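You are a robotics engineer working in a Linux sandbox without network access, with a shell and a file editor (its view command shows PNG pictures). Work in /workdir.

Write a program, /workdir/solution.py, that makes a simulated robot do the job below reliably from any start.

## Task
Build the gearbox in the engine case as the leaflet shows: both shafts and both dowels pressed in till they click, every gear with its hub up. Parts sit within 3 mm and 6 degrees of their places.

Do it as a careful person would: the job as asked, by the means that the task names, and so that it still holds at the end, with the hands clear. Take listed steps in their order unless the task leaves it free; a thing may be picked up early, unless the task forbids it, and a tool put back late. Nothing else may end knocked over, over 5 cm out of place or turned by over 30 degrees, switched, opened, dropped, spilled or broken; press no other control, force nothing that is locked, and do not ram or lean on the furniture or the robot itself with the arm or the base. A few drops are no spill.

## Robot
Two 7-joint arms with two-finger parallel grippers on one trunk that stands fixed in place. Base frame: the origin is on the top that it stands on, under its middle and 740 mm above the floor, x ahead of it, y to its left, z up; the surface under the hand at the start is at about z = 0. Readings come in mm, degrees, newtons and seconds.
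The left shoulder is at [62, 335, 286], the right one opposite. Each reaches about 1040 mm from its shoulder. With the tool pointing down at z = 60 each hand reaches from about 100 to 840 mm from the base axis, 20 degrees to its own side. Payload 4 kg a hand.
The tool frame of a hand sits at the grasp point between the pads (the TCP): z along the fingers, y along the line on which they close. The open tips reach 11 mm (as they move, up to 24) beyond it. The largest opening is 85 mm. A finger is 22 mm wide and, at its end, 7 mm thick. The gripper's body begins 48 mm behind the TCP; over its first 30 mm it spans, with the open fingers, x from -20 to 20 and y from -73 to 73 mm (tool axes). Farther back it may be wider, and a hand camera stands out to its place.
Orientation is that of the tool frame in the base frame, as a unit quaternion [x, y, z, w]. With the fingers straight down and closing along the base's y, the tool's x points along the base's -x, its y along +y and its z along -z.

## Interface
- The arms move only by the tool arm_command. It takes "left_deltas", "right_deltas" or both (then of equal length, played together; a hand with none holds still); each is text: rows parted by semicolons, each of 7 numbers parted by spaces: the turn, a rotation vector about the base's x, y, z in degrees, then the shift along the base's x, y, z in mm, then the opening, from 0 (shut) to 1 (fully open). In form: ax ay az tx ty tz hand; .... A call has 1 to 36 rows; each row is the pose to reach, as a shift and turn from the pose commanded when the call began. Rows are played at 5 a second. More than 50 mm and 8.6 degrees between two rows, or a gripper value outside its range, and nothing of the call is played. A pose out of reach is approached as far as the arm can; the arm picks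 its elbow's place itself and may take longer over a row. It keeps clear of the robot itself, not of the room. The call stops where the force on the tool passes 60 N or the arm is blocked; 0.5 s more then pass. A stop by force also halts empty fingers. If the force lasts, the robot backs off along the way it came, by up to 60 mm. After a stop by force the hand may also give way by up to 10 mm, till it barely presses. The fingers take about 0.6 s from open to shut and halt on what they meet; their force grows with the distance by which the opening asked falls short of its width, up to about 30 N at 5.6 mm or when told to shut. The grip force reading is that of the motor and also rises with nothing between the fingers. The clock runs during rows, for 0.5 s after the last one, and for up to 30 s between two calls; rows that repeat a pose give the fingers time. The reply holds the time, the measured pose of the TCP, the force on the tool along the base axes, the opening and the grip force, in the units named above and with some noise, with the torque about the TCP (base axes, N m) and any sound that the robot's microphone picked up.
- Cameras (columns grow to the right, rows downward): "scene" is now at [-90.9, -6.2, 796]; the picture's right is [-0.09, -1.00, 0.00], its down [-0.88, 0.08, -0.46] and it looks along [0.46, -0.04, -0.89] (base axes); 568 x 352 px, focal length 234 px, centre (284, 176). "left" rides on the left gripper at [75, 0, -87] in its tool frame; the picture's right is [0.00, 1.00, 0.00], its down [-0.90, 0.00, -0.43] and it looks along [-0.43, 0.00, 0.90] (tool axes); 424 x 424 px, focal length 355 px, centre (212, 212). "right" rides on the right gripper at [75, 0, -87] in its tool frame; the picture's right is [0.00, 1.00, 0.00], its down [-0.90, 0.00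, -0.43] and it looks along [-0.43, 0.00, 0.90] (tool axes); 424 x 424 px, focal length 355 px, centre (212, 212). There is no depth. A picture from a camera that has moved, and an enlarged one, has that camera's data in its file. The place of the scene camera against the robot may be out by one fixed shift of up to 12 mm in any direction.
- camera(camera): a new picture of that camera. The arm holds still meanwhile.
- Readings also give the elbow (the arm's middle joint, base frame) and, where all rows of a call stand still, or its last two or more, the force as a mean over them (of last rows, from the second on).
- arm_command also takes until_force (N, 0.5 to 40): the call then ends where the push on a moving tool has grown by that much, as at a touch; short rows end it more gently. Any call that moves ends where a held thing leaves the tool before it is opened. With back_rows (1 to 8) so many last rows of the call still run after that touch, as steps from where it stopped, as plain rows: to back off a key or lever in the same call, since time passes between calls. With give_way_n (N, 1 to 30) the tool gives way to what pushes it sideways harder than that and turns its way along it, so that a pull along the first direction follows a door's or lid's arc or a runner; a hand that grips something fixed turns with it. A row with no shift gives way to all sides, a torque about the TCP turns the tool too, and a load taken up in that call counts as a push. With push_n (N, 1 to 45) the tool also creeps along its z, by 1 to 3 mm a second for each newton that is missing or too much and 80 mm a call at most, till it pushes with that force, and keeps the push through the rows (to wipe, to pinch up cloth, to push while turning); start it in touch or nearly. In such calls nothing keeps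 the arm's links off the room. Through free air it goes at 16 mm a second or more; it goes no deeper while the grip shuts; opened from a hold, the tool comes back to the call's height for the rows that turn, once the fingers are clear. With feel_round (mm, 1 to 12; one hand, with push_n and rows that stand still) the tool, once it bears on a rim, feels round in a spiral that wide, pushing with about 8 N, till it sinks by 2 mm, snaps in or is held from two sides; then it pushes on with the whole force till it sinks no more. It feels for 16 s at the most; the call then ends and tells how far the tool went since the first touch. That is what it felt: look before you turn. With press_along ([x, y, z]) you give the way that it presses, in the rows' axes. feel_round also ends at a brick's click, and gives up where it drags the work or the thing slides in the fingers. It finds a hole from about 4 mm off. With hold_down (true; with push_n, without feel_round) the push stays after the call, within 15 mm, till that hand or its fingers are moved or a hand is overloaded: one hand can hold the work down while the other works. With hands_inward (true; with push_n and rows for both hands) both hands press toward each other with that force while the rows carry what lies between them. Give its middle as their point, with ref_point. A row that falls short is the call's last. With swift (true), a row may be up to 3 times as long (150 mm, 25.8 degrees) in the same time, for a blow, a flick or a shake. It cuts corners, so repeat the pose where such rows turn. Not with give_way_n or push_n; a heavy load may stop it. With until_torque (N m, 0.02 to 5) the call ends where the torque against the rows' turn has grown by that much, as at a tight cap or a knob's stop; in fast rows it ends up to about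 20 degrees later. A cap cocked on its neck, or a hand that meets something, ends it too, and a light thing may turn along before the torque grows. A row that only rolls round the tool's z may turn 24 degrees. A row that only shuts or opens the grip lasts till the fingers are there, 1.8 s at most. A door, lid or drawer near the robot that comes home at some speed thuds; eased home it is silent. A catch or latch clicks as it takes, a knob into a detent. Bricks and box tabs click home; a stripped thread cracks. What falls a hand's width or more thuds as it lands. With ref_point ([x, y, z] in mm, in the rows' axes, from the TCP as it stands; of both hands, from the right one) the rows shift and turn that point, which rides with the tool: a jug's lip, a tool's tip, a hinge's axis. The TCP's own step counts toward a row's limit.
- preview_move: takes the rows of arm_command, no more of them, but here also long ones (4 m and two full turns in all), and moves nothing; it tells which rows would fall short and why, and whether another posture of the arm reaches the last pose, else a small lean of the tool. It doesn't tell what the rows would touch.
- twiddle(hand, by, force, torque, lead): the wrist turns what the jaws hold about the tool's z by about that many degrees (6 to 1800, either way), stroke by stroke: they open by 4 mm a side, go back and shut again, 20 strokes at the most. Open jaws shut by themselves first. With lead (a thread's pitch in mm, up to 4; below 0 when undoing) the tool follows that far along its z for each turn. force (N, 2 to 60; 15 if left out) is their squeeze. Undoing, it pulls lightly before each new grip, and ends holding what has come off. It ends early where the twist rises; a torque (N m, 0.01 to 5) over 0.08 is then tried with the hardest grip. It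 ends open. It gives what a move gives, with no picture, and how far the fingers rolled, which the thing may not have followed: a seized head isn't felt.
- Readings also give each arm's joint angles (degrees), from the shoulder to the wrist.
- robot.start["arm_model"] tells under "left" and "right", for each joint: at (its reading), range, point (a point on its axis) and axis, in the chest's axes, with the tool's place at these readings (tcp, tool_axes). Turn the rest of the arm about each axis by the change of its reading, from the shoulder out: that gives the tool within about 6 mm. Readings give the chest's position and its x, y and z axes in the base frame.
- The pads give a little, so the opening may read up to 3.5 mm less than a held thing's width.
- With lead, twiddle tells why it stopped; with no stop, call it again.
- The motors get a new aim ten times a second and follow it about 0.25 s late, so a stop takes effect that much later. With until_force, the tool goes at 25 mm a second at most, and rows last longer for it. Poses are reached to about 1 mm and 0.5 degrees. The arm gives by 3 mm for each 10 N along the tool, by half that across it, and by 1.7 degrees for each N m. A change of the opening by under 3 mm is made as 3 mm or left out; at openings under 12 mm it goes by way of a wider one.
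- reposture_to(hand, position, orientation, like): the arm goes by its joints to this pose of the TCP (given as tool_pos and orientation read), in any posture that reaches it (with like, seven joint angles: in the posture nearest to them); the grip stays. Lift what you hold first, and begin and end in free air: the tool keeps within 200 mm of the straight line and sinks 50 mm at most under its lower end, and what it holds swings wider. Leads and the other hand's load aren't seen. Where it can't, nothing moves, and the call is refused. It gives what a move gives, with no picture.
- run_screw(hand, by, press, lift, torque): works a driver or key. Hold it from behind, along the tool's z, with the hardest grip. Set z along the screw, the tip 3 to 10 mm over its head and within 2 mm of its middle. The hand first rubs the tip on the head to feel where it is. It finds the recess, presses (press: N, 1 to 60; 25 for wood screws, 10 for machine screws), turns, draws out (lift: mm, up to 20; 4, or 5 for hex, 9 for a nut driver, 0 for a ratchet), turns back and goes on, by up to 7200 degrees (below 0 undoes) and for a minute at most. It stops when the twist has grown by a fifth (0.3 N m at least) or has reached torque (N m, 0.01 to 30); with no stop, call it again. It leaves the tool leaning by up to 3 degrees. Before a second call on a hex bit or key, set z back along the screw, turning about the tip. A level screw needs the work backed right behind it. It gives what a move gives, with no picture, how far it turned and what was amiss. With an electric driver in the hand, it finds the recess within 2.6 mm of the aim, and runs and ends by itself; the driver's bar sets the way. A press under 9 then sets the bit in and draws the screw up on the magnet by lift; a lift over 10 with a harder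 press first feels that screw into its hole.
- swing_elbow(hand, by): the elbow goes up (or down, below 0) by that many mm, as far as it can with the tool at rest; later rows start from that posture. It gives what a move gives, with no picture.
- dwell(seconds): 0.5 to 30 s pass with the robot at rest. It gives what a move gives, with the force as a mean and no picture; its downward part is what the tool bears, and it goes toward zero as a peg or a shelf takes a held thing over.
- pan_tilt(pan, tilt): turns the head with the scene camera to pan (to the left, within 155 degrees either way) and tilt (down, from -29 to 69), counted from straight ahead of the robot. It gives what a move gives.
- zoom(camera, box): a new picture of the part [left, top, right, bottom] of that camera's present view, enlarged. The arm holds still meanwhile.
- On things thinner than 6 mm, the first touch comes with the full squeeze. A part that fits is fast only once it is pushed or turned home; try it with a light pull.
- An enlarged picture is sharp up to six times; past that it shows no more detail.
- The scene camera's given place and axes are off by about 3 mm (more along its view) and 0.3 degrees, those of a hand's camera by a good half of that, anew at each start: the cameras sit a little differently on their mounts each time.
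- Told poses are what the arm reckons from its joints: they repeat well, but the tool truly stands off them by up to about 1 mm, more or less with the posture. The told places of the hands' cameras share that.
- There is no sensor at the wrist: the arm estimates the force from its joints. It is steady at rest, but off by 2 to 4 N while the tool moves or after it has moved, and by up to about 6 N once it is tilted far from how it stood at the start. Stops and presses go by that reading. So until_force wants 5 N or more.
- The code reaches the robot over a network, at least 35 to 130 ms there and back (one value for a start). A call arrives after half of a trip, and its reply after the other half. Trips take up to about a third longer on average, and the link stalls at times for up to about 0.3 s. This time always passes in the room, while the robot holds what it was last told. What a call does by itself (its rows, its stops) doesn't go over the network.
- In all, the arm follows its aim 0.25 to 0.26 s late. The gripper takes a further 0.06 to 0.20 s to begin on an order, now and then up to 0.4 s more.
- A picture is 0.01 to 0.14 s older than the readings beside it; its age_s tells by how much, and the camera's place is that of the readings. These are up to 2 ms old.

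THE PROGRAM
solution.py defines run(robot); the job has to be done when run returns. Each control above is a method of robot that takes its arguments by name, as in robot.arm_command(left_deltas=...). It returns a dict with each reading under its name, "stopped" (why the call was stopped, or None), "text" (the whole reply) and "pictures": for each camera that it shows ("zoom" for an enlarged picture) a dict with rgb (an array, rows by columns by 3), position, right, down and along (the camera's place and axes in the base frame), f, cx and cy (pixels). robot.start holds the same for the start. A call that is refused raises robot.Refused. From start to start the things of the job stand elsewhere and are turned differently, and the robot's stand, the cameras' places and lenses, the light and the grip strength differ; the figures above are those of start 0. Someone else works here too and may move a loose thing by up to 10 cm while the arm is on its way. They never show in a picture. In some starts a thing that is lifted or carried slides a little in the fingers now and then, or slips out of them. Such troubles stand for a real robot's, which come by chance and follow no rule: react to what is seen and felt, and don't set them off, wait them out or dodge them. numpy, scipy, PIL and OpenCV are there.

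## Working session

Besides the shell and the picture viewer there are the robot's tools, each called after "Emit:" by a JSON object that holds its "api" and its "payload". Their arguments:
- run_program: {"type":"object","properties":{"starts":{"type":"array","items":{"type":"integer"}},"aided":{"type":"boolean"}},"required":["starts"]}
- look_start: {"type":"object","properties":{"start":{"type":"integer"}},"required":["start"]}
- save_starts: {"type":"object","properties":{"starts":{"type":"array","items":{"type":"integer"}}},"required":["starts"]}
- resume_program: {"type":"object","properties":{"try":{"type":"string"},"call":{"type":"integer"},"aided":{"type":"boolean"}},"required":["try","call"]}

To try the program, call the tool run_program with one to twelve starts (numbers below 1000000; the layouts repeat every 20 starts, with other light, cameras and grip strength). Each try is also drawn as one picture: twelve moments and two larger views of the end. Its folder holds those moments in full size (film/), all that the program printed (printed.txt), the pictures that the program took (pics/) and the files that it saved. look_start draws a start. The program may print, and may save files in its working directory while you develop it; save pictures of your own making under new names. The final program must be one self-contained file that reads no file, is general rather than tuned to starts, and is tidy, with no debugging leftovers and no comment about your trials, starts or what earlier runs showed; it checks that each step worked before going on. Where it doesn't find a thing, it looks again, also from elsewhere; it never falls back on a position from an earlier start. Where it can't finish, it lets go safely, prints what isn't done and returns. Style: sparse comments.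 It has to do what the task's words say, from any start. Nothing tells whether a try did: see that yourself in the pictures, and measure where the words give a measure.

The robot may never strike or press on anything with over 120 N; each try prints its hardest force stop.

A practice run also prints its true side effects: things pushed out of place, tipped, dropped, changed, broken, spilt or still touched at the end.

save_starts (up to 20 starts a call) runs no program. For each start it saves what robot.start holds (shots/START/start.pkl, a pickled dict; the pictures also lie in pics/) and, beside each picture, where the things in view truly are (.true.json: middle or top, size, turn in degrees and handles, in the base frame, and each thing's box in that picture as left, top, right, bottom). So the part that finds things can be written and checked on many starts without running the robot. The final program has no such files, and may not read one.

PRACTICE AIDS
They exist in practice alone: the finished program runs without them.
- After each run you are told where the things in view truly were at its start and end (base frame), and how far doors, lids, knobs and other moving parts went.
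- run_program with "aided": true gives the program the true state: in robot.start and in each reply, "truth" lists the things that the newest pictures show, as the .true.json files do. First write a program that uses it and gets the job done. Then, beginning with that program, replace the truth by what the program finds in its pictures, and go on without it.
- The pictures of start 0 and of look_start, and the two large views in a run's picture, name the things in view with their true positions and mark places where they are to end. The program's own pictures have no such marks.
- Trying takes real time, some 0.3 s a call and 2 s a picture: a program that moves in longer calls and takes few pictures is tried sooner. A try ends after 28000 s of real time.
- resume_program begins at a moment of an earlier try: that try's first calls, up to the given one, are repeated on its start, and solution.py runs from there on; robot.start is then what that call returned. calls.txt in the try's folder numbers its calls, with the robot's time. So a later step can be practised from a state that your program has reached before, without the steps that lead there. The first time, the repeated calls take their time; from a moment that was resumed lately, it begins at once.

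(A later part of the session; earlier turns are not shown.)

```bash
cd /workdir; cat dev/p1_geom.py dev/p2_shapes.py dev/p3_vision.py
```

```text
"""Builds the gearbox of the leaflet: two shafts, seven gears, a bush and two dowels."""
from collections import namedtuple
from functools import lru_cache
from itertools import product

import cv2
import numpy as np
from scipy.ndimage import map_coordinates
from scipy.spatial.transform import Rotation

X, Y, Z = np.eye(3)


class Trouble(Exception):
    """A step did not work; the caller may try it again."""


def unit(v):
    return np.asarray(v, float) / np.linalg.norm(v, axis=-1, keepdims=True)


def turn(axis, degrees):
    return Rotation.from_rotvec(np.radians(degrees) * np.asarray(axis, float)).as_matrix()


def heading(degrees):
    a = np.radians(degrees)
    return np.stack([np.cos(a), np.sin(a), np.zeros_like(a)], -1)


def bearing(v):
    return np.degrees(np.arctan2(v[1], v[0]))


def angle(u, v):
    return np.degrees(np.arccos(np.clip(unit(u) @ unit(v), -1, 1)))


def swing(u, v):
    """The shortest turn that takes direction u to v."""
    axis = np.cross(u, v)
    if np.linalg.norm(axis) < 1e-9:
        axis = np.cross(u, [0.6, 0.8, 0.01])
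    return turn(unit(axis), angle(u, v))


class Pose(namedtuple('Pose', 'p R')):
    def __matmul__(self, other):
        return Pose(self.at(other.p), self.R @ other.R)

    def at(self, points):
        return np.asarray(points, float) @ self.R.T + self.p

    def local(self, points):
        return (np.asarray(points, float) - self.p) @ self.R

    def inverse(self):
        return Pose(-self.p @ self.R, self.R.T)

    def shifted(self, by):
        return Pose(self.p + by, self.R)

    @property
    def axis(self):
        return self.R[:, 2]


def near(a, b, mm, degrees):
    return np.linalg.norm(a.p - b.p) < mm and np.degrees(Rotation.from_matrix(a.R @ b.R.T).magnitude()) < degrees


def tool_axes(azimuth, pitch=0.0):
    """Fingers down with the camera toward the azimuth; a positive pitch brings the camera on top."""
    x = heading(azimuth)
    y = np.cross(-Z, x)
    return turn(y, pitch) @ np.column_stack([x, y, -Z])



# ---------------------------------------------------------------- shapes
# A contour is an array of rows: a point on an edge, then the direction of that edge.

def ring(radius, z, centre=(0, 0), count=48, facing=None):
    out = heading(np.arange(count) * 360 / count)
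    if facing is not None:
        out = out[out @ facing > 0]
    return np.hstack([out * radius + [*centre, z], np.cross(Z, out)])


def strokes(corners, spacing):
    rows = []
    for a, b in zip(corners[:-1], corners[1:]):
        a, b = np.array(a, float), np.array(b, float)
        count = int(np.linalg.norm(b - a) / spacing) + 1
        rows += [np.r_[a + (b - a) * (k + .5) / count, unit(b - a)] for k in range(count)]
    return np.array(rows)


def sides(radius, low, high, eye, spacing=1.0):
    """The two lines along which a cylinder round the z axis stands out when seen from the eye."""
    away = np.degrees(np.arccos(min(radius / max(np.hypot(*eye[:2]), 1e-6), 1)))
    z = np.arange(low + spacing / 2, high, spacing)[:, None] * Z
    points = np.vstack([z + radius * heading(bearing(eye) + s * away) for s in (-1, 1)])
    return np.hstack([points, np.tile(Z, (len(points), 1))])


def cylinder(radius, *levels, centre=(0, 0), count=24):
    return np.vstack([ring(radius, z, centre, count)[:, :3] for z in levels])


def block(x, y, z, spacing=1e4):
    """Points on the faces of a box; by default just its corners."""
    grid = np.stack(np.meshgrid(*(np.linspace(a, b, int((b - a) / spacing) + 2) for a, b in (x, y, z))), -1)
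    face = np.ones(grid.shape[:3], bool)
    face[1:-1, 1:-1, 1:-1] = False
    return grid[face]


def tilts(step, most):
    rings = [(t, d) for t in np.arange(step, most + 1, step)
             for d in np.linspace(0, 360, round(6.3 * t / step), endpoint=False)]
    return [np.eye(3)] + [turn(heading(d), t) for t, d in rings]


def lying(step, span):
    return [turn(Z, a) @ turn(Y, 90) for a in range(0, span, step)]


class Shape:
    """Lengths are in mm. A part's origin is the middle of its foot and its z axis runs up through it."""
    spins = (0,)
    two_way = False
    least_seen = .6

    def sketch(self, eye):
        return self.contour(eye)

    def trust(self, eye):
        return 1.0

    def middle(self, pose):
        return pose.at(Z * self.height / 2)


class Gear(Shape):
    height, face, module = 16.0, 10.0, 1.75
    grip_level = 1.0

    def __init__(self, teeth):
        pitch = teeth * self.module / 2
        self.radius, self.width = pitch + 1.75, 2 * pitch - .6
        self.spins = np.arange(10) * 36 / teeth
        flank = [(-2.1, .33), (.05, .25), (1.75, .10)]
        tooth = strokes([(pitch + r) * heading(s * w * 360 / teeth) for s in (-1, 1) for r, w in flank[::-s]], 1.3)
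        self.teeth = np.vstack([(tooth.reshape(-1, 3) @ turn(Z, k * 360 / teeth).T).reshape(-1, 6)
                                for k in range(teeth)])
        self.band = ring(pitch, 0, count=144)
        self.band[:, 3:] = unit(self.band[:, :3])
        self.hub = np.vstack([ring(9.05, self.height, count=72), ring(12, self.height, count=4 * teeth)])
        self.bore = ring(8.9, 0, count=120)
        self.hull = np.vstack([cylinder(pitch, 0, self.face), cylinder(12.4, self.height), cylinder(6, 0, count=4)])

    def outline(self, rim, eye):
        if eye[2] < 0:
            return np.vstack([rim, self.bore])
        rim = rim + [0, 0, self.face, 0, 0, 0]
        sight = rim[:, :3] + (eye - rim[:, :3]) * (self.height - self.face) / max(eye[2] - self.face, 1)
        return np.vstack([rim[np.hypot(*sight[:, :2].T) > 12.6], self.hub])

    def contour(self, eye):
        return self.outline(self.teeth, eye)

    def sketch(self, eye):
        return self.outline(self.band, eye)

    def trust(self, eye):
        """The flat side has no edge that the hub side lacks, and seen edge-on a gear fits any line."""
        return (.85 if eye[2] < 0 else 1.0) * np.clip(abs(unit(eye)[2]) / .45, .4, 1)

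    def attitudes(self, fine):
        return [tilts(9, 45), [R @ turn(X, 180) for R in tilts(10, 30)]] if fine else [tilts(13, 26)]


class Tube(Shape):
    two_way = True

    def __init__(self, radius, bore, height, chamfer, grip_level):
        self.radius, self.bore, self.height, self.chamfer = radius, bore, height, chamfer
        self.width, self.grip_level = 2 * radius, grip_level
        self.hull = cylinder(radius, 0, height)

    def contour(self, eye):
        r, h, c = self.radius, self.height, self.chamfer
        near, far = (h, 0) if eye[2] > h / 2 else (0, h)
        toward = eye * [1, 1, 0]
        steep = abs(eye[2] - h / 2) / np.linalg.norm(eye - h / 2 * Z)
        rows = [sides(r, c, h - c, eye, .7)[:None if steep < .9 else 0]]
        if steep > .25:
            rows += [ring(self.bore, near), ring(r - c, near)]
        else:
            rows += [ring(r - c, near, facing=toward)]
        if steep < .97:
            inset = min(c * (1 - steep) * 1.5, c)
            rows += [ring(r - inset, far + np.sign(near - far) * (c - inset), facing=toward)]
        return np.vstack(rows)

    def attitudes(self, fine):
        lean = 0 if self.height > self.width else 45 if fine else 30
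        return [tilts(9 if fine else 15, lean), lying(10 if fine else 15, 180)]


class Shaft(Shape):
    height, radius, width = 110.0, 8.2, 16.4
    grip_level = 44.0

    def __init__(self, collar, step, widest):
        self.collar, self.step = collar, step
        self.hull = np.vstack([cylinder(6, 0, self.height), cylinder(self.radius, 50, step), cylinder(widest, 16, collar)])

    def above(self, level):
        return np.vstack([cylinder(6.5, level, self.height), cylinder(8.7, level, max(level, self.step))])

    def contour(self, eye):
        toward = unit(eye * [1, 1, 0] + 1e-6)
        rows = [sides(self.radius, self.collar + 5, self.step - 2, eye, 1.5),
                sides(6, self.step + 6, self.height - 2, eye),
                ring(10, self.collar, facing=toward), ring(self.radius, self.collar, facing=toward),
                ring(6.5, self.step, facing=toward)]
        return np.vstack(rows + [ring(4.5, self.height)] * int(eye[2] > self.height))

    def attitudes(self, fine):
        return [[np.eye(3)], lying(4, 360)] if fine else [lying(6, 360)]


class Outline(Shape):
    def __init__(self, *rows, least_seen=.25):
        self.rows, self.least_seen = np.vstack(rows), least_seen
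        self.height = self.rows[:, 2].max()

    def contour(self, eye):
        return self.rows


# The case: origin under the main bearing, x toward the counter bearing.
CASE_FLOOR, DECK, BOSS_TOP, FLANGE = 4.0, 18.5, 24.6, 26.0
CRANK_BEARING, MAIN_BEARING, COUNTER_BEARING = (-73.7, 0), (0, 0), (41.7, 0)
BOSSES = (-108.2, -34.2), (74.6, 42.4)
LUGS = (-73.7, 61.5), (-1.6, 60.2), (90.5, -6), (66.6, -61.2), (-11.6, -71), (-73.6, -63), (-133.9, 11.6)
CASE_WALL = np.array([(-132, 0), (-128, 23), (-115, 42), (-96, 54), (-74, 58), (67, 56), (83, 50), (89, 34), (89, -36),
                      (83, -52), (67, -58), (-12, -68), (-74, -60), (-96, -55), (-115, -43), (-128, -23), (-132, 0)])
CASE = Outline(*(ring(r, DECK, MAIN_BEARING) for r in (6.4, 8.8, 12.4, 17.7)),
               *(ring(r, DECK, COUNTER_BEARING) for r in (7.9, 10.3, 13.9, 19.2)),
               *(ring(r, DECK - 1.3, CRANK_BEARING, 64) for r in (11.2, 15.1, 22.3, 26.1, 31.3)),
               *(ring(r, BOSS_TOP, boss) for boss in BOSSES for r in (5.4, 9.8)),
               *(ring(7.2, FLANGE, lug, 32) for lug in LUGS), least_seen=.09)
CASE_POSTS = [cylinder(31.5, CASE_FLOOR, DECK, centre=CRANK_BEARING),
              *(cylinder(19, CASE_FLOOR, DECK, centre=place) for place in (MAIN_BEARING, COUNTER_BEARING)),
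              *(cylinder(10, CASE_FLOOR, BOSS_TOP, centre=boss) for boss in BOSSES)]
CASE_HULL = np.vstack([cylinder(8, 0, FLANGE, centre=corner, count=8) for corner in (*LUGS, *CASE_WALL)])

# The parts board, with its mat and the rack for the shafts: origin on the table under its middle.
BOARD_BLOCK = block((-350, 350), (-130, 130), (0, 12))
MAT_BLOCK = block((-130, 130), (-114, 66), (12, 14))
RACK_BLOCK = block((161, 279), (70, 110), (12, 30))
RACK_FLOOR = 16.0
RACK_HOLES = (190, 90, RACK_FLOOR), (250, 90, RACK_FLOOR)
BOARD = Outline(strokes([(-350, -130, 12), (350, -130, 12), (350, 130, 12), (-350, 130, 12), (-350, -130, 12)], 3))

# The leaflet leans back from its foot line, the x axis.
LEAFLET_SLOPE, LEAFLET_TOP = np.tan(np.radians(30)), 270
LEAFLET_SHEET = np.array([(x, z * LEAFLET_SLOPE - 2, z) for x in range(-216, 217, 24) for z in range(0, LEAFLET_TOP + 1, 15)])
LEAFLET = Outline(strokes([(-210, 30, 52), (-210, 0, 0), (210, 0, 0), (210, 30, 52)], 3))

# The edges of the open fingers' pads as a hand camera sees them, in the tool frame.
PADS = Outline(*(strokes(np.array(edge) * [1, side, 1], .6) for side in (-1, 1) for edge in (
    [(10.55, 44.45, -25), (10.55, 44.45, 7.7)], [(10.55, 49.6, -25), (10.55, 49.6, 7.7)],
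    [(10.55, 45, 8.2), (10.55, 49, 8.2)], [(10.55, 45, -25.85), (10.55, 49, -25.85)],
    [(-5, 42.6, 10.9), (5, 42.6, 10.9)])))

MAIN_SHAFT, COUNTERSHAFT = Shaft(32, 79, 12), Shaft(16, 94, 10)
SILVER = [Gear(teeth) for teeth in (35, 30, 26, 22)]
BLACK = [Gear(teeth) for teeth in (17, 21, 25)]
BUSH = Tube(11.9, 8.55, 11.0, .3, grip_level=1.0)
DOWEL = Tube(5.0, 3.2, 22.0, .9, grip_level=14.0)

# The leaflet's steps: each part, its seat in the case and the height of its foot there.
STEPS = [('black main shaft', MAIN_SHAFT, MAIN_BEARING, 6), ('silver countershaft', COUNTERSHAFT, COUNTER_BEARING, 6),
         ('largest silver gear', SILVER[0], COUNTER_BEARING, 22),
         ('large silver gear', SILVER[1], COUNTER_BEARING, 38), ('small black gear', BLACK[0], MAIN_BEARING, 38),
         ('small silver gear', SILVER[2], COUNTER_BEARING, 54), ('middle black gear', BLACK[1], MAIN_BEARING, 54),
         ('smallest silver gear', SILVER[3], COUNTER_BEARING, 70), ('large black gear', BLACK[2], MAIN_BEARING, 70),
         ('bronze bush', BUSH, COUNTER_BEARING, 86),
         ('first dowel', DOWEL, BOSSES[0], 16), ('second dowel', DOWEL, BOSSES[1], 16)]
SHAFT_TOP = 116.0

# ---------------------------------------------------------------- vision

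Fit = namedtuple('Fit', 'score pose')
FAINT, HUE_WEIGHT = .07, 2.5


class Picture:
    def __init__(self, rgb, pose, f, centre):
        self.rgb, self.pose, self.f, self.centre = rgb.astype(np.float32), pose, f, np.array(centre, float)
        self.mask = np.ones(rgb.shape[:2], np.float32)
        self.slopes = {}

    @classmethod
    def of(cls, shot, shift=0):
        pose = Pose(shot['position'] + shift, np.column_stack([shot['right'], shot['down'], shot['along']]))
        return cls(shot['rgb'], pose, shot['f'], (shot['cx'] - .5, shot['cy'] - .5))

    def project(self, points):
        local = self.pose.local(points)
        return self.centre + self.f * local[..., :2] / local[..., 2:]

    def ray(self, pixel):
        return self.pose.R @ np.r_[(np.asarray(pixel) - self.centre) / self.f, 1]

    def lift(self, pixel, z):
        ray = self.ray(pixel)
        return self.pose.p + ray * (z - self.pose.p[2]) / ray[2]

    def density(self, point):
        return self.f / self.pose.local(point)[2]

    def hide(self, points):
        """Leaves the part of the picture that a convex body covers out of all matching."""
        ahead = points[self.pose.local(points)[:, 2] > 10]
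        if len(ahead) > 2:
            cv2.fillConvexPoly(self.mask, cv2.convexHull(self.project(ahead).round().astype(np.int32)), 0)

    def shows(self, pixels):
        return sample(self.mask, pixels) > .99

    def sees(self, point):
        return self.pose.local(point)[2] > 10 and self.shows(self.project([point]))[0]

    def colour(self, points):
        u, v = self.project(points).T
        return np.stack([map_coordinates(self.rgb[..., c], [v, u], order=1, mode='nearest') for c in range(3)], -1)

    def warped(self, point, along, density, half):
        """The same view, turned to look along a direction and cut to +-half mm round a point."""
        R = swing(self.pose.axis, along) @ self.pose.R if along[2] > -.999 else np.array([-Y, -X, -Z]).T
        local = (point - self.pose.p) @ R
        size = np.ceil(np.broadcast_to(half, 2) * density).astype(int)
        f = density * local[2]
        centre = size - f * local[:2] / local[2]
        source = np.array([[self.f, 0, self.centre[0]], [0, self.f, self.centre[1]], [0, 0, 1]])
        target = np.array([[f, 0, centre[0]], [0, f, centre[1]], [0, 0, 1]])
        shrink = self.density(point) / density
        rgb = cv2.GaussianBlur(self.rgb, (0, 0), .4 * shrink) if shrink > 1.5 else self.rgb
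        warp = source @ self.pose.R.T @ R @ np.linalg.inv(target), tuple(2 * size + 1)
        rgb = cv2.warpPerspective(rgb, *warp, None, cv2.INTER_CUBIC | cv2.WARP_INVERSE_MAP, cv2.BORDER_REPLICATE)
        view = Picture(np.clip(rgb, 0, 255), Pose(self.pose.p, R), f, centre)
        view.mask = cv2.warpPerspective(self.mask, *warp, None, cv2.INTER_NEAREST | cv2.WARP_INVERSE_MAP)
        return view

    def edges(self, blur):
        """Squared gradient of the log colours as complex numbers, so that light and dark sides count alike."""
        blur = max(round(blur * 2) / 2, .7)
        if blur not in self.slopes:
            logs = np.log(self.rgb + 12)
            smooth = cv2.GaussianBlur(logs + HUE_WEIGHT * (logs - logs.mean(2, keepdims=True)), (0, 0), blur)
            slope = cv2.Scharr(smooth, -1, 1, 0) + 1j * cv2.Scharr(smooth, -1, 0, 1)
            self.slopes[blur] = ((slope * np.float32(np.hypot(blur, .8) / 13)) ** 2).mean(2)
        return self.slopes[blur]

    def directions(self, blur):
        edges = self.edges(blur)
        return edges * self.mask / (np.abs(edges) + FAINT ** 2)

    def trace(self, contour, pose):
        """Points of a contour in the base frame, their pixels and the normals there."""
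        points = pose.at(contour[:, :3])
        pixels = self.project(points)
        ahead = self.project(points + .05 * contour[:, 3:] @ pose.R.T) - pixels
        return points, pixels, unit(ahead[:, ::-1] * [1, -1] + 1e-12)


def score_of(fit):
    return fit.score


def sample(field, pixels):
    return map_coordinates(field, [pixels[..., 1], pixels[..., 0]], order=1)


def doubled(normals):
    return (normals[:, 0] - 1j * normals[:, 1]) ** 2


def agreement(picture, shape, pose):
    """How much of the shape's contour lies on edges of the picture: 0 for none, near 1 for all."""
    _, pixels, normals = picture.trace(shape.contour(pose.local(picture.pose.p)), pose)
    seen = picture.shows(pixels)
    edges = sample(picture.edges(.2 * picture.density(pose.p)), pixels[seen])
    along = (edges * doubled(normals[seen])).real / (np.abs(edges) + FAINT ** 2)
    return along.sum() / max(seen.sum(), shape.least_seen * len(seen))


def sweep(view, shape, middle, turns, peaks=1, cell=1, within=None):
    """Slides the shape over the whole view in each attitude and lists the best places, best first."""
    field = cv2.GaussianBlur(view.directions(.7).view(np.float32).reshape(*view.rgb.shape[:2], 2), (0, 0), .7 * cell)
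    field = np.ascontiguousarray(field[::cell, ::cell])
    found = []
    for R in turns:
        pose = Pose(middle - R[:, 2] * shape.height / 2, R)
        eye = pose.local(view.pose.p)
        _, pixels, normals = view.trace(shape.sketch(eye), pose)
        corner = np.floor(pixels.min(0))
        cells = np.round((pixels - corner) / cell).astype(int)
        if (cells.max(0)[::-1] >= field.shape[:2]).any():
            continue
        stencil = np.zeros(cells.max(0)[::-1] + 1, np.complex64)
        np.add.at(stencil, (cells[:, 1], cells[:, 0]), doubled(normals).conj() / len(cells))
        scores = cv2.matchTemplate(field, stencil.view(np.float32).reshape(*stencil.shape, 2), cv2.TM_CCORR)
        allowed = within and cv2.circle(np.zeros(scores.shape, np.uint8), (corner / cell).astype(int).tolist(),
                                        int(within * view.density(middle) / cell), 1, -1)
        for _ in range(peaks):
            _, best, _, place = cv2.minMaxLoc(scores, allowed)
            shift = (cell * np.array(place) - corner) / view.density(middle)
            found.append(Fit(best * shape.trust(eye), pose.shifted(view.pose.R[:, :2] @ shift)))
            cv2.circle(scores, place, 20 // cell, -1, -1)
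    return sorted(found, key=score_of, reverse=True)


def distinct(fits, shape, spacing):
    kept = []
    for fit in fits:
        if all(np.linalg.norm(shape.middle(fit.pose) - shape.middle(k.pose)) > spacing for k in kept):
            kept.append(fit)
    return kept


def refine(picture, shape, pose, slack, reaches=(1.2, .6, .3)):
    """Draws the contour onto the nearest edges. The slack holds the doubt in x, y, z (mm) and their turns (deg)."""
    start = pose
    doubt = np.r_[slack[:3], np.radians(slack[3:])]
    for reach in np.repeat(reaches, 3):
        density = picture.density(pose.p)
        span = max(reach * density, 1.0)
        steps = np.linspace(-2, 2, 17)
        points, pixels, normals = picture.trace(shape.contour(pose.local(picture.pose.p)), pose)
        across = pixels[:, None] + span * steps[:, None] * normals[:, None]
        edge = (sample(picture.edges(span / 3), across) * doubled(normals)[:, None]).real.clip(0)
        pull = (edge * np.exp(-steps ** 2)) ** 1.5 + 1e-12
        offset = pull @ steps / pull.sum(1)
        strength = edge.max(1)
        weight = picture.shows(pixels) * strength / (strength + FAINT ** 2) / (1 + (2 * offset) ** 2)
        local = picture.pose.local(points)
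        push = np.c_[normals, -(normals * local[:, :2]).sum(1) / local[:, 2]] @ picture.pose.R.T
        push *= picture.f / local[:, 2:]
        J = np.hstack([push, np.cross(points - pose.p, push)])
        weight /= max(span / 20, .05 * density) ** 2 * len(weight)
        gone = np.r_[pose.p - start.p, Rotation.from_matrix(pose.R @ start.R.T).as_rotvec()]
        change = np.linalg.solve(J.T * weight @ J + np.diag(doubt ** -2),
                                 J.T * weight @ (1.3 * offset * span) - gone / doubt ** 2)
        pose = Pose(pose.p + change[:3], Rotation.from_rotvec(change[3:]).as_matrix() @ pose.R)
    return Fit(agreement(picture, shape, pose), pose)


def polish(picture, shape, pose, slack):
    """Refines a rough pose; a gear is first turned so that its teeth lie on those in the picture."""
    for reaches in ((1.2, .8), (.8, .5, .3)):
        pose = max((Pose(pose.p, pose.R @ turn(Z, spin)) for spin in shape.spins),
                   key=lambda spun: agreement(picture, shape, spun))
        fit = refine(picture, shape, pose, slack, reaches)
        pose = fit.pose
    return fit


def find(picture, shape, middle, within, slack, attitudes=None):
    """The best fit of a part whose middle lies within so many mm of the line of sight to a point."""
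    density = min(picture.density(middle), 2.0)
    view = picture.warped(middle, unit(middle - picture.pose.p), density,
                          np.hypot(shape.radius, shape.height / 2) * 1.15 + within)
    rough = [fit for turns in attitudes or shape.attitudes(fine=True)
             for fit in sweep(view, shape, middle, turns, within=within + 3)[:2]]
    fits = [polish(picture, shape, fit.pose, slack) for fit in rough]
    return max((Fit(score * shape.trust(pose.local(picture.pose.p)), pose) for score, pose in fits), key=score_of)
```

```bash
cd /workdir; cat dev/p4_arm.py dev/p5_bench.py
```

```text
# ---------------------------------------------------------------- arms

UPPER_ARM, FOREARM, HAND = 420.8, 314.4, 309.5
OPENING = 85.0
HAND_BODY = np.vstack([block((-21, 21), (-40, 40), (-80, -47), 5), cylinder(33, -82, count=32),
                       cylinder(44, *range(-82, -180, -8), count=40), cylinder(50, *range(-180, -350, -12), count=32),
                       block((-55, -30), (-22, 22), (-130, -78), 8), block((45, 101), (-17, 17), (-123, -77), 8),
                       block((30, 83), (-46, 46), (-173, -122), 10)])


def tip_depth(opening):
    return np.sqrt(57.1 ** 2 - (opening / 2 - 4.9) ** 2) - 32.5


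def finger(opening):
    """Points on one pad and on the links behind it, in the tool frame."""
    half, tip = opening / 2, tip_depth(opening)
    links = strokes([(0, half + 8, tip - 6), (0, half + 12, tip - 14), (0, half + 13, tip - 38),
                     (0, half + 32, tip - 52), (0, max(half + 32, 62), -66), (0, 68, -100)], 4)[:, :3]
    links = np.vstack([links + x * X * (1 + (links[:, 2:] < tip - 38) * .4) for x in (-11, -5, 0, 5, 11)])
    return block((-11, 11), (half, half + 7), (tip - 38, tip), 3), links


@lru_cache(None)
def hand_points(opening):
    pad, links = finger(opening)
    return np.vstack([pad, pad * [1, -1, 1]]), np.vstack([links, links * [1, -1, 1], HAND_BODY])


def between(start, goal, step):
    """Poses on the straight way to a goal, at most a step and 8 degrees apart."""
    spin = Rotation.from_matrix(goal.R @ start.R.T).as_rotvec()
    shift = goal.p - start.p
    count = int(max(np.linalg.norm(shift) / step, np.degrees(np.linalg.norm(spin)) / 8)) + 1
    return [Pose(start.p + t * shift, Rotation.from_rotvec(t * spin).as_matrix() @ start.R)
            for t in np.arange(1, count + 1) / count]


class Slipped(Trouble):
    pass


class Arm:
    def __init__(self, robot, side):
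        self.robot, self.side = robot, side
        self.sign = 1 if side == 'left' else -1
        self.mirror = np.diag([1.0, self.sign, 1.0])
        joints = np.array(robot.start['arm_model'][side]['point']) + robot.start['chest position']
        self.shoulder = np.r_[joints[0, :2], joints[1, 2]]
        self.rest = Pose(self.mirror @ [150, 475, 280], tool_axes(20 * self.sign))
        self.opening = OPENING
        self.load = self.hold = self.load_width = None
        self.clicks = 0
        self.read(robot.start)
        self.aim = self.pose
        self.lens = Picture.of(robot.start['pictures'][side])
        self.lens.pose = self.pose.inverse() @ self.lens.pose
        self.calibrate()

    def calibrate(self):
        """Corrects the camera's place on the hand by where it sees the open pads."""
        view = self.lens.warped(np.zeros(3), self.lens.pose.axis, 2, (75, 40))
        rough = sweep(view, PADS, Z * PADS.height / 2, [np.eye(3)])[0]
        fit = refine(self.lens, PADS, rough.pose, [3, 3, 3, .1, .1, .2])
        if fit.score > .5:
            self.lens.pose = self.lens.pose.shifted(-fit.pose.p)

    def read(self, reply):
        self.pose = Pose(np.array(reply[self.side + '_tool_pos'], float),
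                         Rotation.from_quat(reply[self.side + '_orientation']).as_matrix())
        self.joints = np.array(reply[self.side + '_joint angles'])
        self.width = reply[self.side + '_width']
        self.stopped = reply.get('stopped')
        self.clicks += 'snap' in reply.get('text', '')
        if self.load:
            self.load.pose = self.pose @ self.hold
        return reply

    def check_load(self):
        if self.load and (self.width < self.load_width - 3.5 or 'left the' in (self.stopped or '')):
            part, self.load = self.load, None
            part.pose = None
            raise Slipped(f'the {part.name} slipped out')

    def carried(self):
        return self.hold.at(self.load.shape.hull) if self.load else np.zeros((0, 3))

    def posture(self, pose, like=None):
        """Elbow-up joint angles for a tool pose, or None if it lies too near a limit."""
        wrist = self.mirror @ (pose.p - HAND * pose.axis - self.shoulder)
        reach = np.linalg.norm(wrist)
        if not 256 < reach < 712:
            return None
        rise = np.arccos((UPPER_ARM ** 2 + reach ** 2 - FOREARM ** 2) / (2 * UPPER_ARM * reach))
        lean = 90 - np.degrees(np.arcsin(wrist[2] / reach) + rise)
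        bend = np.degrees(np.arccos((reach ** 2 - UPPER_ARM ** 2 - FOREARM ** 2) / (2 * UPPER_ARM * FOREARM)))
        forearm = turn(Z, bearing(wrist)) @ turn(Y, lean + bend)
        rest = forearm.T @ self.mirror @ pose.R @ self.mirror @ turn(Z, 180)
        twist = bearing(rest[:, 2])
        if abs(twist) > 125 if like is None else abs(twist - like[4]) > 90:
            twist -= np.copysign(180, twist)
        rest = turn(Z, -twist) @ rest
        tip = np.degrees(np.arctan2(rest[0, 2], rest[2, 2]))
        roll = np.degrees(np.arctan2(rest[1, 0], rest[1, 1]))
        if abs(tip) > 108 or abs(roll) > 160 or abs(bearing(wrist)) > 110:
            return None
        return np.array([-bearing(wrist), lean, 0, bend, twist, tip, roll])

    def forward(self, q):
        """Tool pose and elbow position of a posture."""
        upper = turn(Z, -q[0]) @ turn(Y, q[1])
        fore = upper @ turn(Z, q[2]) @ turn(Y, q[3])
        hand = fore @ turn(Z, q[4]) @ turn(Y, q[5]) @ turn(Z, q[6] + 180)
        elbow = self.shoulder + self.mirror @ upper[:, 2] * UPPER_ARM
        tcp = elbow + self.mirror @ (fore[:, 2] * FOREARM + hand[:, 2] * HAND)
        return Pose(tcp, self.mirror @ hand @ self.mirror), elbow

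    def play(self, poses, **options):
        """Sends the poses as rows and keeps track of the commanded pose. Tells whether the last was reached."""
        for first in range(0, len(poses), 30):
            batch = poses[first:first + 30]
            rows = [np.r_[Rotation.from_matrix(pose.R @ self.aim.R.T).as_rotvec(degrees=True),
                          pose.p - self.aim.p, self.opening / OPENING] for pose in batch]
            text = ';'.join(' '.join('%.4f' % v for v in row) for row in rows)
            self.read(self.robot.arm_command(**{self.side + '_deltas': text}, **options))
            if not self.stopped:
                self.aim = batch[-1]
            elif "row's line" in self.stopped:
                way = unit(batch[-1].p - self.aim.p)
                self.aim = Pose(self.aim.p + way * (way @ (self.pose.p - self.aim.p)), batch[-1].R)
            else:
                self.aim = self.pose
            self.check_load()
            if self.stopped:
                return False
        return True

    def line(self, goal, step=30.0):
        return between(self.aim, goal, step)

    def move(self, goal, step=30.0):
        if not self.play(self.line(goal, step) + [goal]) or np.linalg.norm(self.pose.p - goal.p) > 5:
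            raise Trouble(f'the {self.side} arm did not arrive: {self.stopped}')

    def feel(self, goal, force=8, step=4.0):
        """Moves till it touches something; tells whether it got there."""
        return self.play(self.line(goal, step), until_force=force)

    def grip(self, opening):
        self.opening = min(opening, OPENING)
        if opening:
            self.load = None
        self.play([self.aim] * 2)

    def settle(self, q):
        """Goes to a posture by a move of the joints."""
        pose = self.forward(q)[0]
        try:
            self.read(self.robot.reposture_to(hand=self.side, position=pose.p.tolist(), like=q.tolist(),
                                              orientation=Rotation.from_matrix(pose.R).as_quat().tolist()))
            self.aim = self.pose if self.stopped else pose
            self.check_load()
        except self.robot.Refused:
            way = [self.aim] + [self.forward(joints)[0] for joints in np.linspace(self.joints, q, 7)[1:]]
            self.play([row for a, b in zip(way, way[1:]) for row in between(a, b, 30)])
        if self.stopped:
            raise Trouble(f'the {self.side} arm did not arrive: {self.stopped}')

    def wake(self):
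        """From the start to the resting place, with the elbow coming up where there is no shelf above it."""
        clear = Pose(self.mirror @ [320, 330, 230], tool_axes(180 + 40 * self.sign))
        self.move(self.aim.shifted(Z * min(240 - self.aim.p[2], 0)))
        self.move(clear)
        self.read(self.robot.swing_elbow(hand=self.side, by=200))
        self.settle(self.posture(clear))
        self.move(Pose(self.mirror @ [290, 400, 230], tool_axes(-50 * self.sign)))
        self.settle(self.posture(self.rest))

    def look(self, point, half):
        """An enlarged picture of +-half mm round a point, with the fingers masked."""
        local, size = self.pose.local(point), np.array(self.lens.rgb.shape[1::-1])
        reach = np.clip(half * self.lens.density(local), size.min() / 12, size.min() / 2)
        corner = np.clip(self.lens.project(local) - reach, 0, size - 2 * reach)
        reply = self.robot.zoom(camera=self.side, box=np.r_[corner, corner + 2 * reach].tolist())
        picture = Picture.of(reply['pictures']['zoom'])
        picture.pose = self.pose @ self.lens.pose
        pad, links = finger(self.width)
        knuckle = np.vstack([pad[pad[:, 2] == pad[:, 2].min()], block((-15, 15), (12, 30), (-62, -58))])
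        for body, side in product((pad, links, knuckle), (1, -1)):
            picture.hide(self.pose.at(body * [1, side, 1]))
        return picture


# ---------------------------------------------------------------- the bench and what lies on it

class Part:
    def __init__(self, name, shape, place, level):
        self.name, self.shape = name, shape
        self.seat = Pose(np.r_[place, level].astype(float), np.eye(3))
        self.pose = None
        self.fitted = False
        self.pressed_in = isinstance(shape, Shaft) or shape is DOWEL
        self.entry = BOSS_TOP if shape is DOWEL else DECK if self.pressed_in else SHAFT_TOP


def tilt_of(pose):
    return angle(pose.axis, Z)


def covers(outline, pose, point, margin=0.0):
    corners = cv2.convexHull(outline[:, :2].astype(np.float32))
    return cv2.pointPolygonTest(corners, tuple(pose.local(point)[:2].tolist()), True) > -margin


def tints(rgb):
    """Warmth, greenness and brightness of colours."""
    r, g, b = np.moveaxis(np.log(rgb + 12), -1, 0)
    return r - b, g - (r + b) / 2, (r + g + b) / 3


def looks_right(picture, shape, pose):
    """Tells the bush from the hubs and bearings, and one shaft from the other, by colour."""
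    if shape is BUSH:
        return tints(np.median(picture.colour(pose.at(cylinder(10.2, shape.height))), 0))[0] > .35
    if isinstance(shape, Shaft):
        own, usual = np.median(picture.colour(pose.at(cylinder(2, 45, 55, 65))), 0), np.median(picture.rgb, (0, 1))
        return (tints(own)[2] < tints(usual)[2] - .5) == (shape is MAIN_SHAFT)
    return True


def likely_places(view, shape, middle):
    rough = sweep(view, shape, middle, shape.attitudes(fine=False)[0], peaks=10, cell=2)
    return [shape.middle(fit.pose) for fit in distinct(rough, shape, 12)[:6]]


def peaks_of(field, view, middle, least, apart):
    """Points at the height of the view's middle where a field over the view is high, highest first."""
    found = []
    while len(found) < 8 and field.max() > least:
        place = cv2.minMaxLoc(field)[3]
        found.append(view.lift(place, middle[2]))
        cv2.circle(field, place, int(apart * view.density(middle)), -1, -1)
    return found


def busy_spots(view, middle):
    """Where edges run in all directions, as they do on a gear."""
    edges = view.directions(.7)
    every, real, imag = (cv2.GaussianBlur(field, (0, 0), 8 * view.density(middle))
                         for field in (np.abs(edges), edges.real.copy(), edges.imag.copy()))
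    return peaks_of(every - np.hypot(real, imag), view, middle, .15, 35)


def steel_spots(view, middle):
    """Where small patches of bright bare steel show."""
    warm, green, bright = tints(cv2.GaussianBlur(view.rgb, (0, 0), 1))
    table = green > np.percentile(green, 90) - .03
    steel = (np.clip((.07 - green) / .05, 0, 1) * np.clip((.33 - warm + np.median(warm[table])) / .12, 0, 1)
             * np.clip((bright - np.median(bright[table]) + .1) / .25, 0, 1) * view.mask)
    near, far = (cv2.GaussianBlur(steel, (0, 0), size * view.density(middle)) for size in (3, 14))
    return peaks_of(near - 2 * far, view, middle, .1, 14)


class Bench:
    def __init__(self):
        self.board = self.case = self.leaflet = None
        self.parts = [Part(*step) for step in STEPS]
        self.mistakes, self.suspects = [], []

    def loose(self):
        return [part for part in self.parts if not part.fitted]

    def pose_of(self, part):
        return self.case @ part.seat if part.fitted else part.pose

    def bodies(self, without=()):
        return [self.pose_of(part).at(part.shape.hull) for part in self.parts
                if part not in without and self.pose_of(part)]

    def shift(self, by):
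        self.board, self.case, self.leaflet = (pose.shifted(by) for pose in (self.board, self.case, self.leaflet))
        for part in self.parts:
            part.pose = part.pose and part.pose.shifted(by)

    def ground(self, point, margin=0.0):
        if covers(CASE_WALL, self.case, point):
            return self.case.p[2] + CASE_FLOOR
        return max([0] + [solid[:, 2].max() for solid in (BOARD_BLOCK, MAT_BLOCK, RACK_BLOCK)
                          if covers(solid, self.board, point, margin)])

    def rested(self, shape, pose, eye, most=np.inf):
        """Slides a fitted pose along the line of sight till the part stands on what is under it."""
        middle, tilt = shape.middle(pose), tilt_of(pose)
        level = self.ground(middle, shape.radius / 2)
        if isinstance(shape, Shaft):
            level = RACK_FLOOR if tilt < 20 and covers(RACK_BLOCK, self.board, pose.p) else min(level, 14)
        elif 9 < tilt % 90 < 75 and not covers(BOARD_BLOCK, self.board, middle, -shape.radius):
            level = 0
        gap = pose.at(shape.hull)[:, 2].min() - level
        return pose.shifted(-gap * (middle - eye) / (middle - eye)[2]) if abs(gap) < most else pose

    def settled(self, picture, shape, pose):
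        """A fitted pose put to rest; one that is nearly level is fitted again as quite level."""
        level = np.round(pose.axis[2]) * Z if abs(pose.axis[2]) > .7 else unit(pose.axis * [1, 1, 0])
        if angle(pose.axis, level) < 4:
            pose = Pose(shape.middle(pose) - level * shape.height / 2, swing(pose.axis, level) @ pose.R)
            pose = self.rested(shape, pose, picture.pose.p, max(shape.height / 8, 5))
            return refine(picture, shape, pose, [2, 2, .05, .03, .03, 3], (1, .5, .3)).pose
        return self.rested(shape, pose, picture.pose.p, 2)

    def find_board(self, picture):
        middle = np.array([330.0, 0, 6])
        view = picture.warped(middle, -Z, .5, (620, 320))
        rough = sweep(view, BOARD, middle, [turn(Z, a) for a in np.arange(-102, -77, 1.0)])[0]
        return refine(picture, BOARD, rough.pose, [15, 15, 15, .3, .3, 2], (8, 4, 2, 1))

    def find_case(self, picture):
        middle = self.board.at([0, 0, 14 + CASE.height / 2])
        view = picture.warped(middle, -Z, 1, (330, 220))
        rough = sweep(view, CASE, middle, [self.board.R @ turn(Z, a) for a in range(-40, 41, 2)])[0]
        return refine(picture, CASE, rough.pose, [5, 5, .1, .05, .05, 2], (2, 1, .6))

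    def find_leaflet(self, picture):
        middle = self.board.at([0, 210, LEAFLET.height / 2])
        view = picture.warped(middle, -Z, .7, (400, 130))
        rough = sweep(view, LEAFLET, middle, [self.board.R @ turn(Z, a) for a in np.arange(-15, 15.1, .5)])[0]
        return refine(picture, LEAFLET, rough.pose, [5, 5, .1, .1, .1, 2], (3, 2, 1))

    def mistaken(self, shape, point):
        return any(s is shape and np.linalg.norm((point - place)[:2]) < 12 for s, place in self.mistakes)

    def scan(self, picture, centre, half, wanted):
        """Looks for the wanted parts within half (along y and x) of a point; returns those that it misses."""
        middle = np.r_[centre[:2], 16]
        missing = list(wanted)

        def overview():
            return picture.warped(middle, -Z, 1.3, half)

        def settle(part, pose):
            part.pose = pose
            missing.remove(part)
            picture.hide(pose.at(part.shape.hull * [1.15, 1.15, 1]))

        def claim(part, places, least, within=5, attitudes=None):
            best = Fit(least, None)
            for place in places:
                fit = find(picture, part.shape, place, within, [4, 4, 3, 5, 5, 5], attitudes)
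                pose = self.rested(part.shape, fit.pose, picture.pose.p)
                if (fit.score > best.score and looks_right(picture, part.shape, fit.pose)
                        and not self.mistaken(part.shape, part.shape.middle(pose))):
                    best = Fit(fit.score, pose)
                if best.score > .7:
                    break
            if best.pose:
                settle(part, best.pose)

        for part in [part for part in missing if part.pose and picture.sees(part.shape.middle(part.pose))]:
            if polish(picture, part.shape, part.pose, [2, 2, 1, 2, 2, 3]).score > (.35 if part.shape is DOWEL else .55):
                settle(part, part.pose)
        for part in [part for part in missing if isinstance(part.shape, Shaft)]:
            holes = self.board.at(RACK_HOLES) + Z * Shaft.height / 2
            claim(part, filter(picture.sees, holes), .45, attitudes=[[np.eye(3)]])
        for body in [self.leaflet.at(LEAFLET_SHEET), *map(self.case.at, CASE_POSTS), *self.bodies(without=wanted)]:
            picture.hide(body)
        for part in [part for shape in (*SILVER, *BLACK, BUSH, MAIN_SHAFT, COUNTERSHAFT)
                     for part in missing if part.shape is shape]:
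            claim(part, likely_places(overview(), part.shape, middle), .66)
        picture.hide(self.case.at(CASE_HULL))
        for part in [part for part in missing if part.shape is not DOWEL and not part.pose]:
            claim(part, busy_spots(overview(), middle), .5, within=22)
        spots = steel_spots(overview(), middle)
        for part in [part for part in missing if part.shape is DOWEL]:
            while spots and part in missing:
                claim(part, [spots.pop(0)], .6 if picture.pose.p[2] < 600 else .45 if part.pose else .35)
        self.suspects = busy_spots(overview(), middle) if missing else []
        return missing
```

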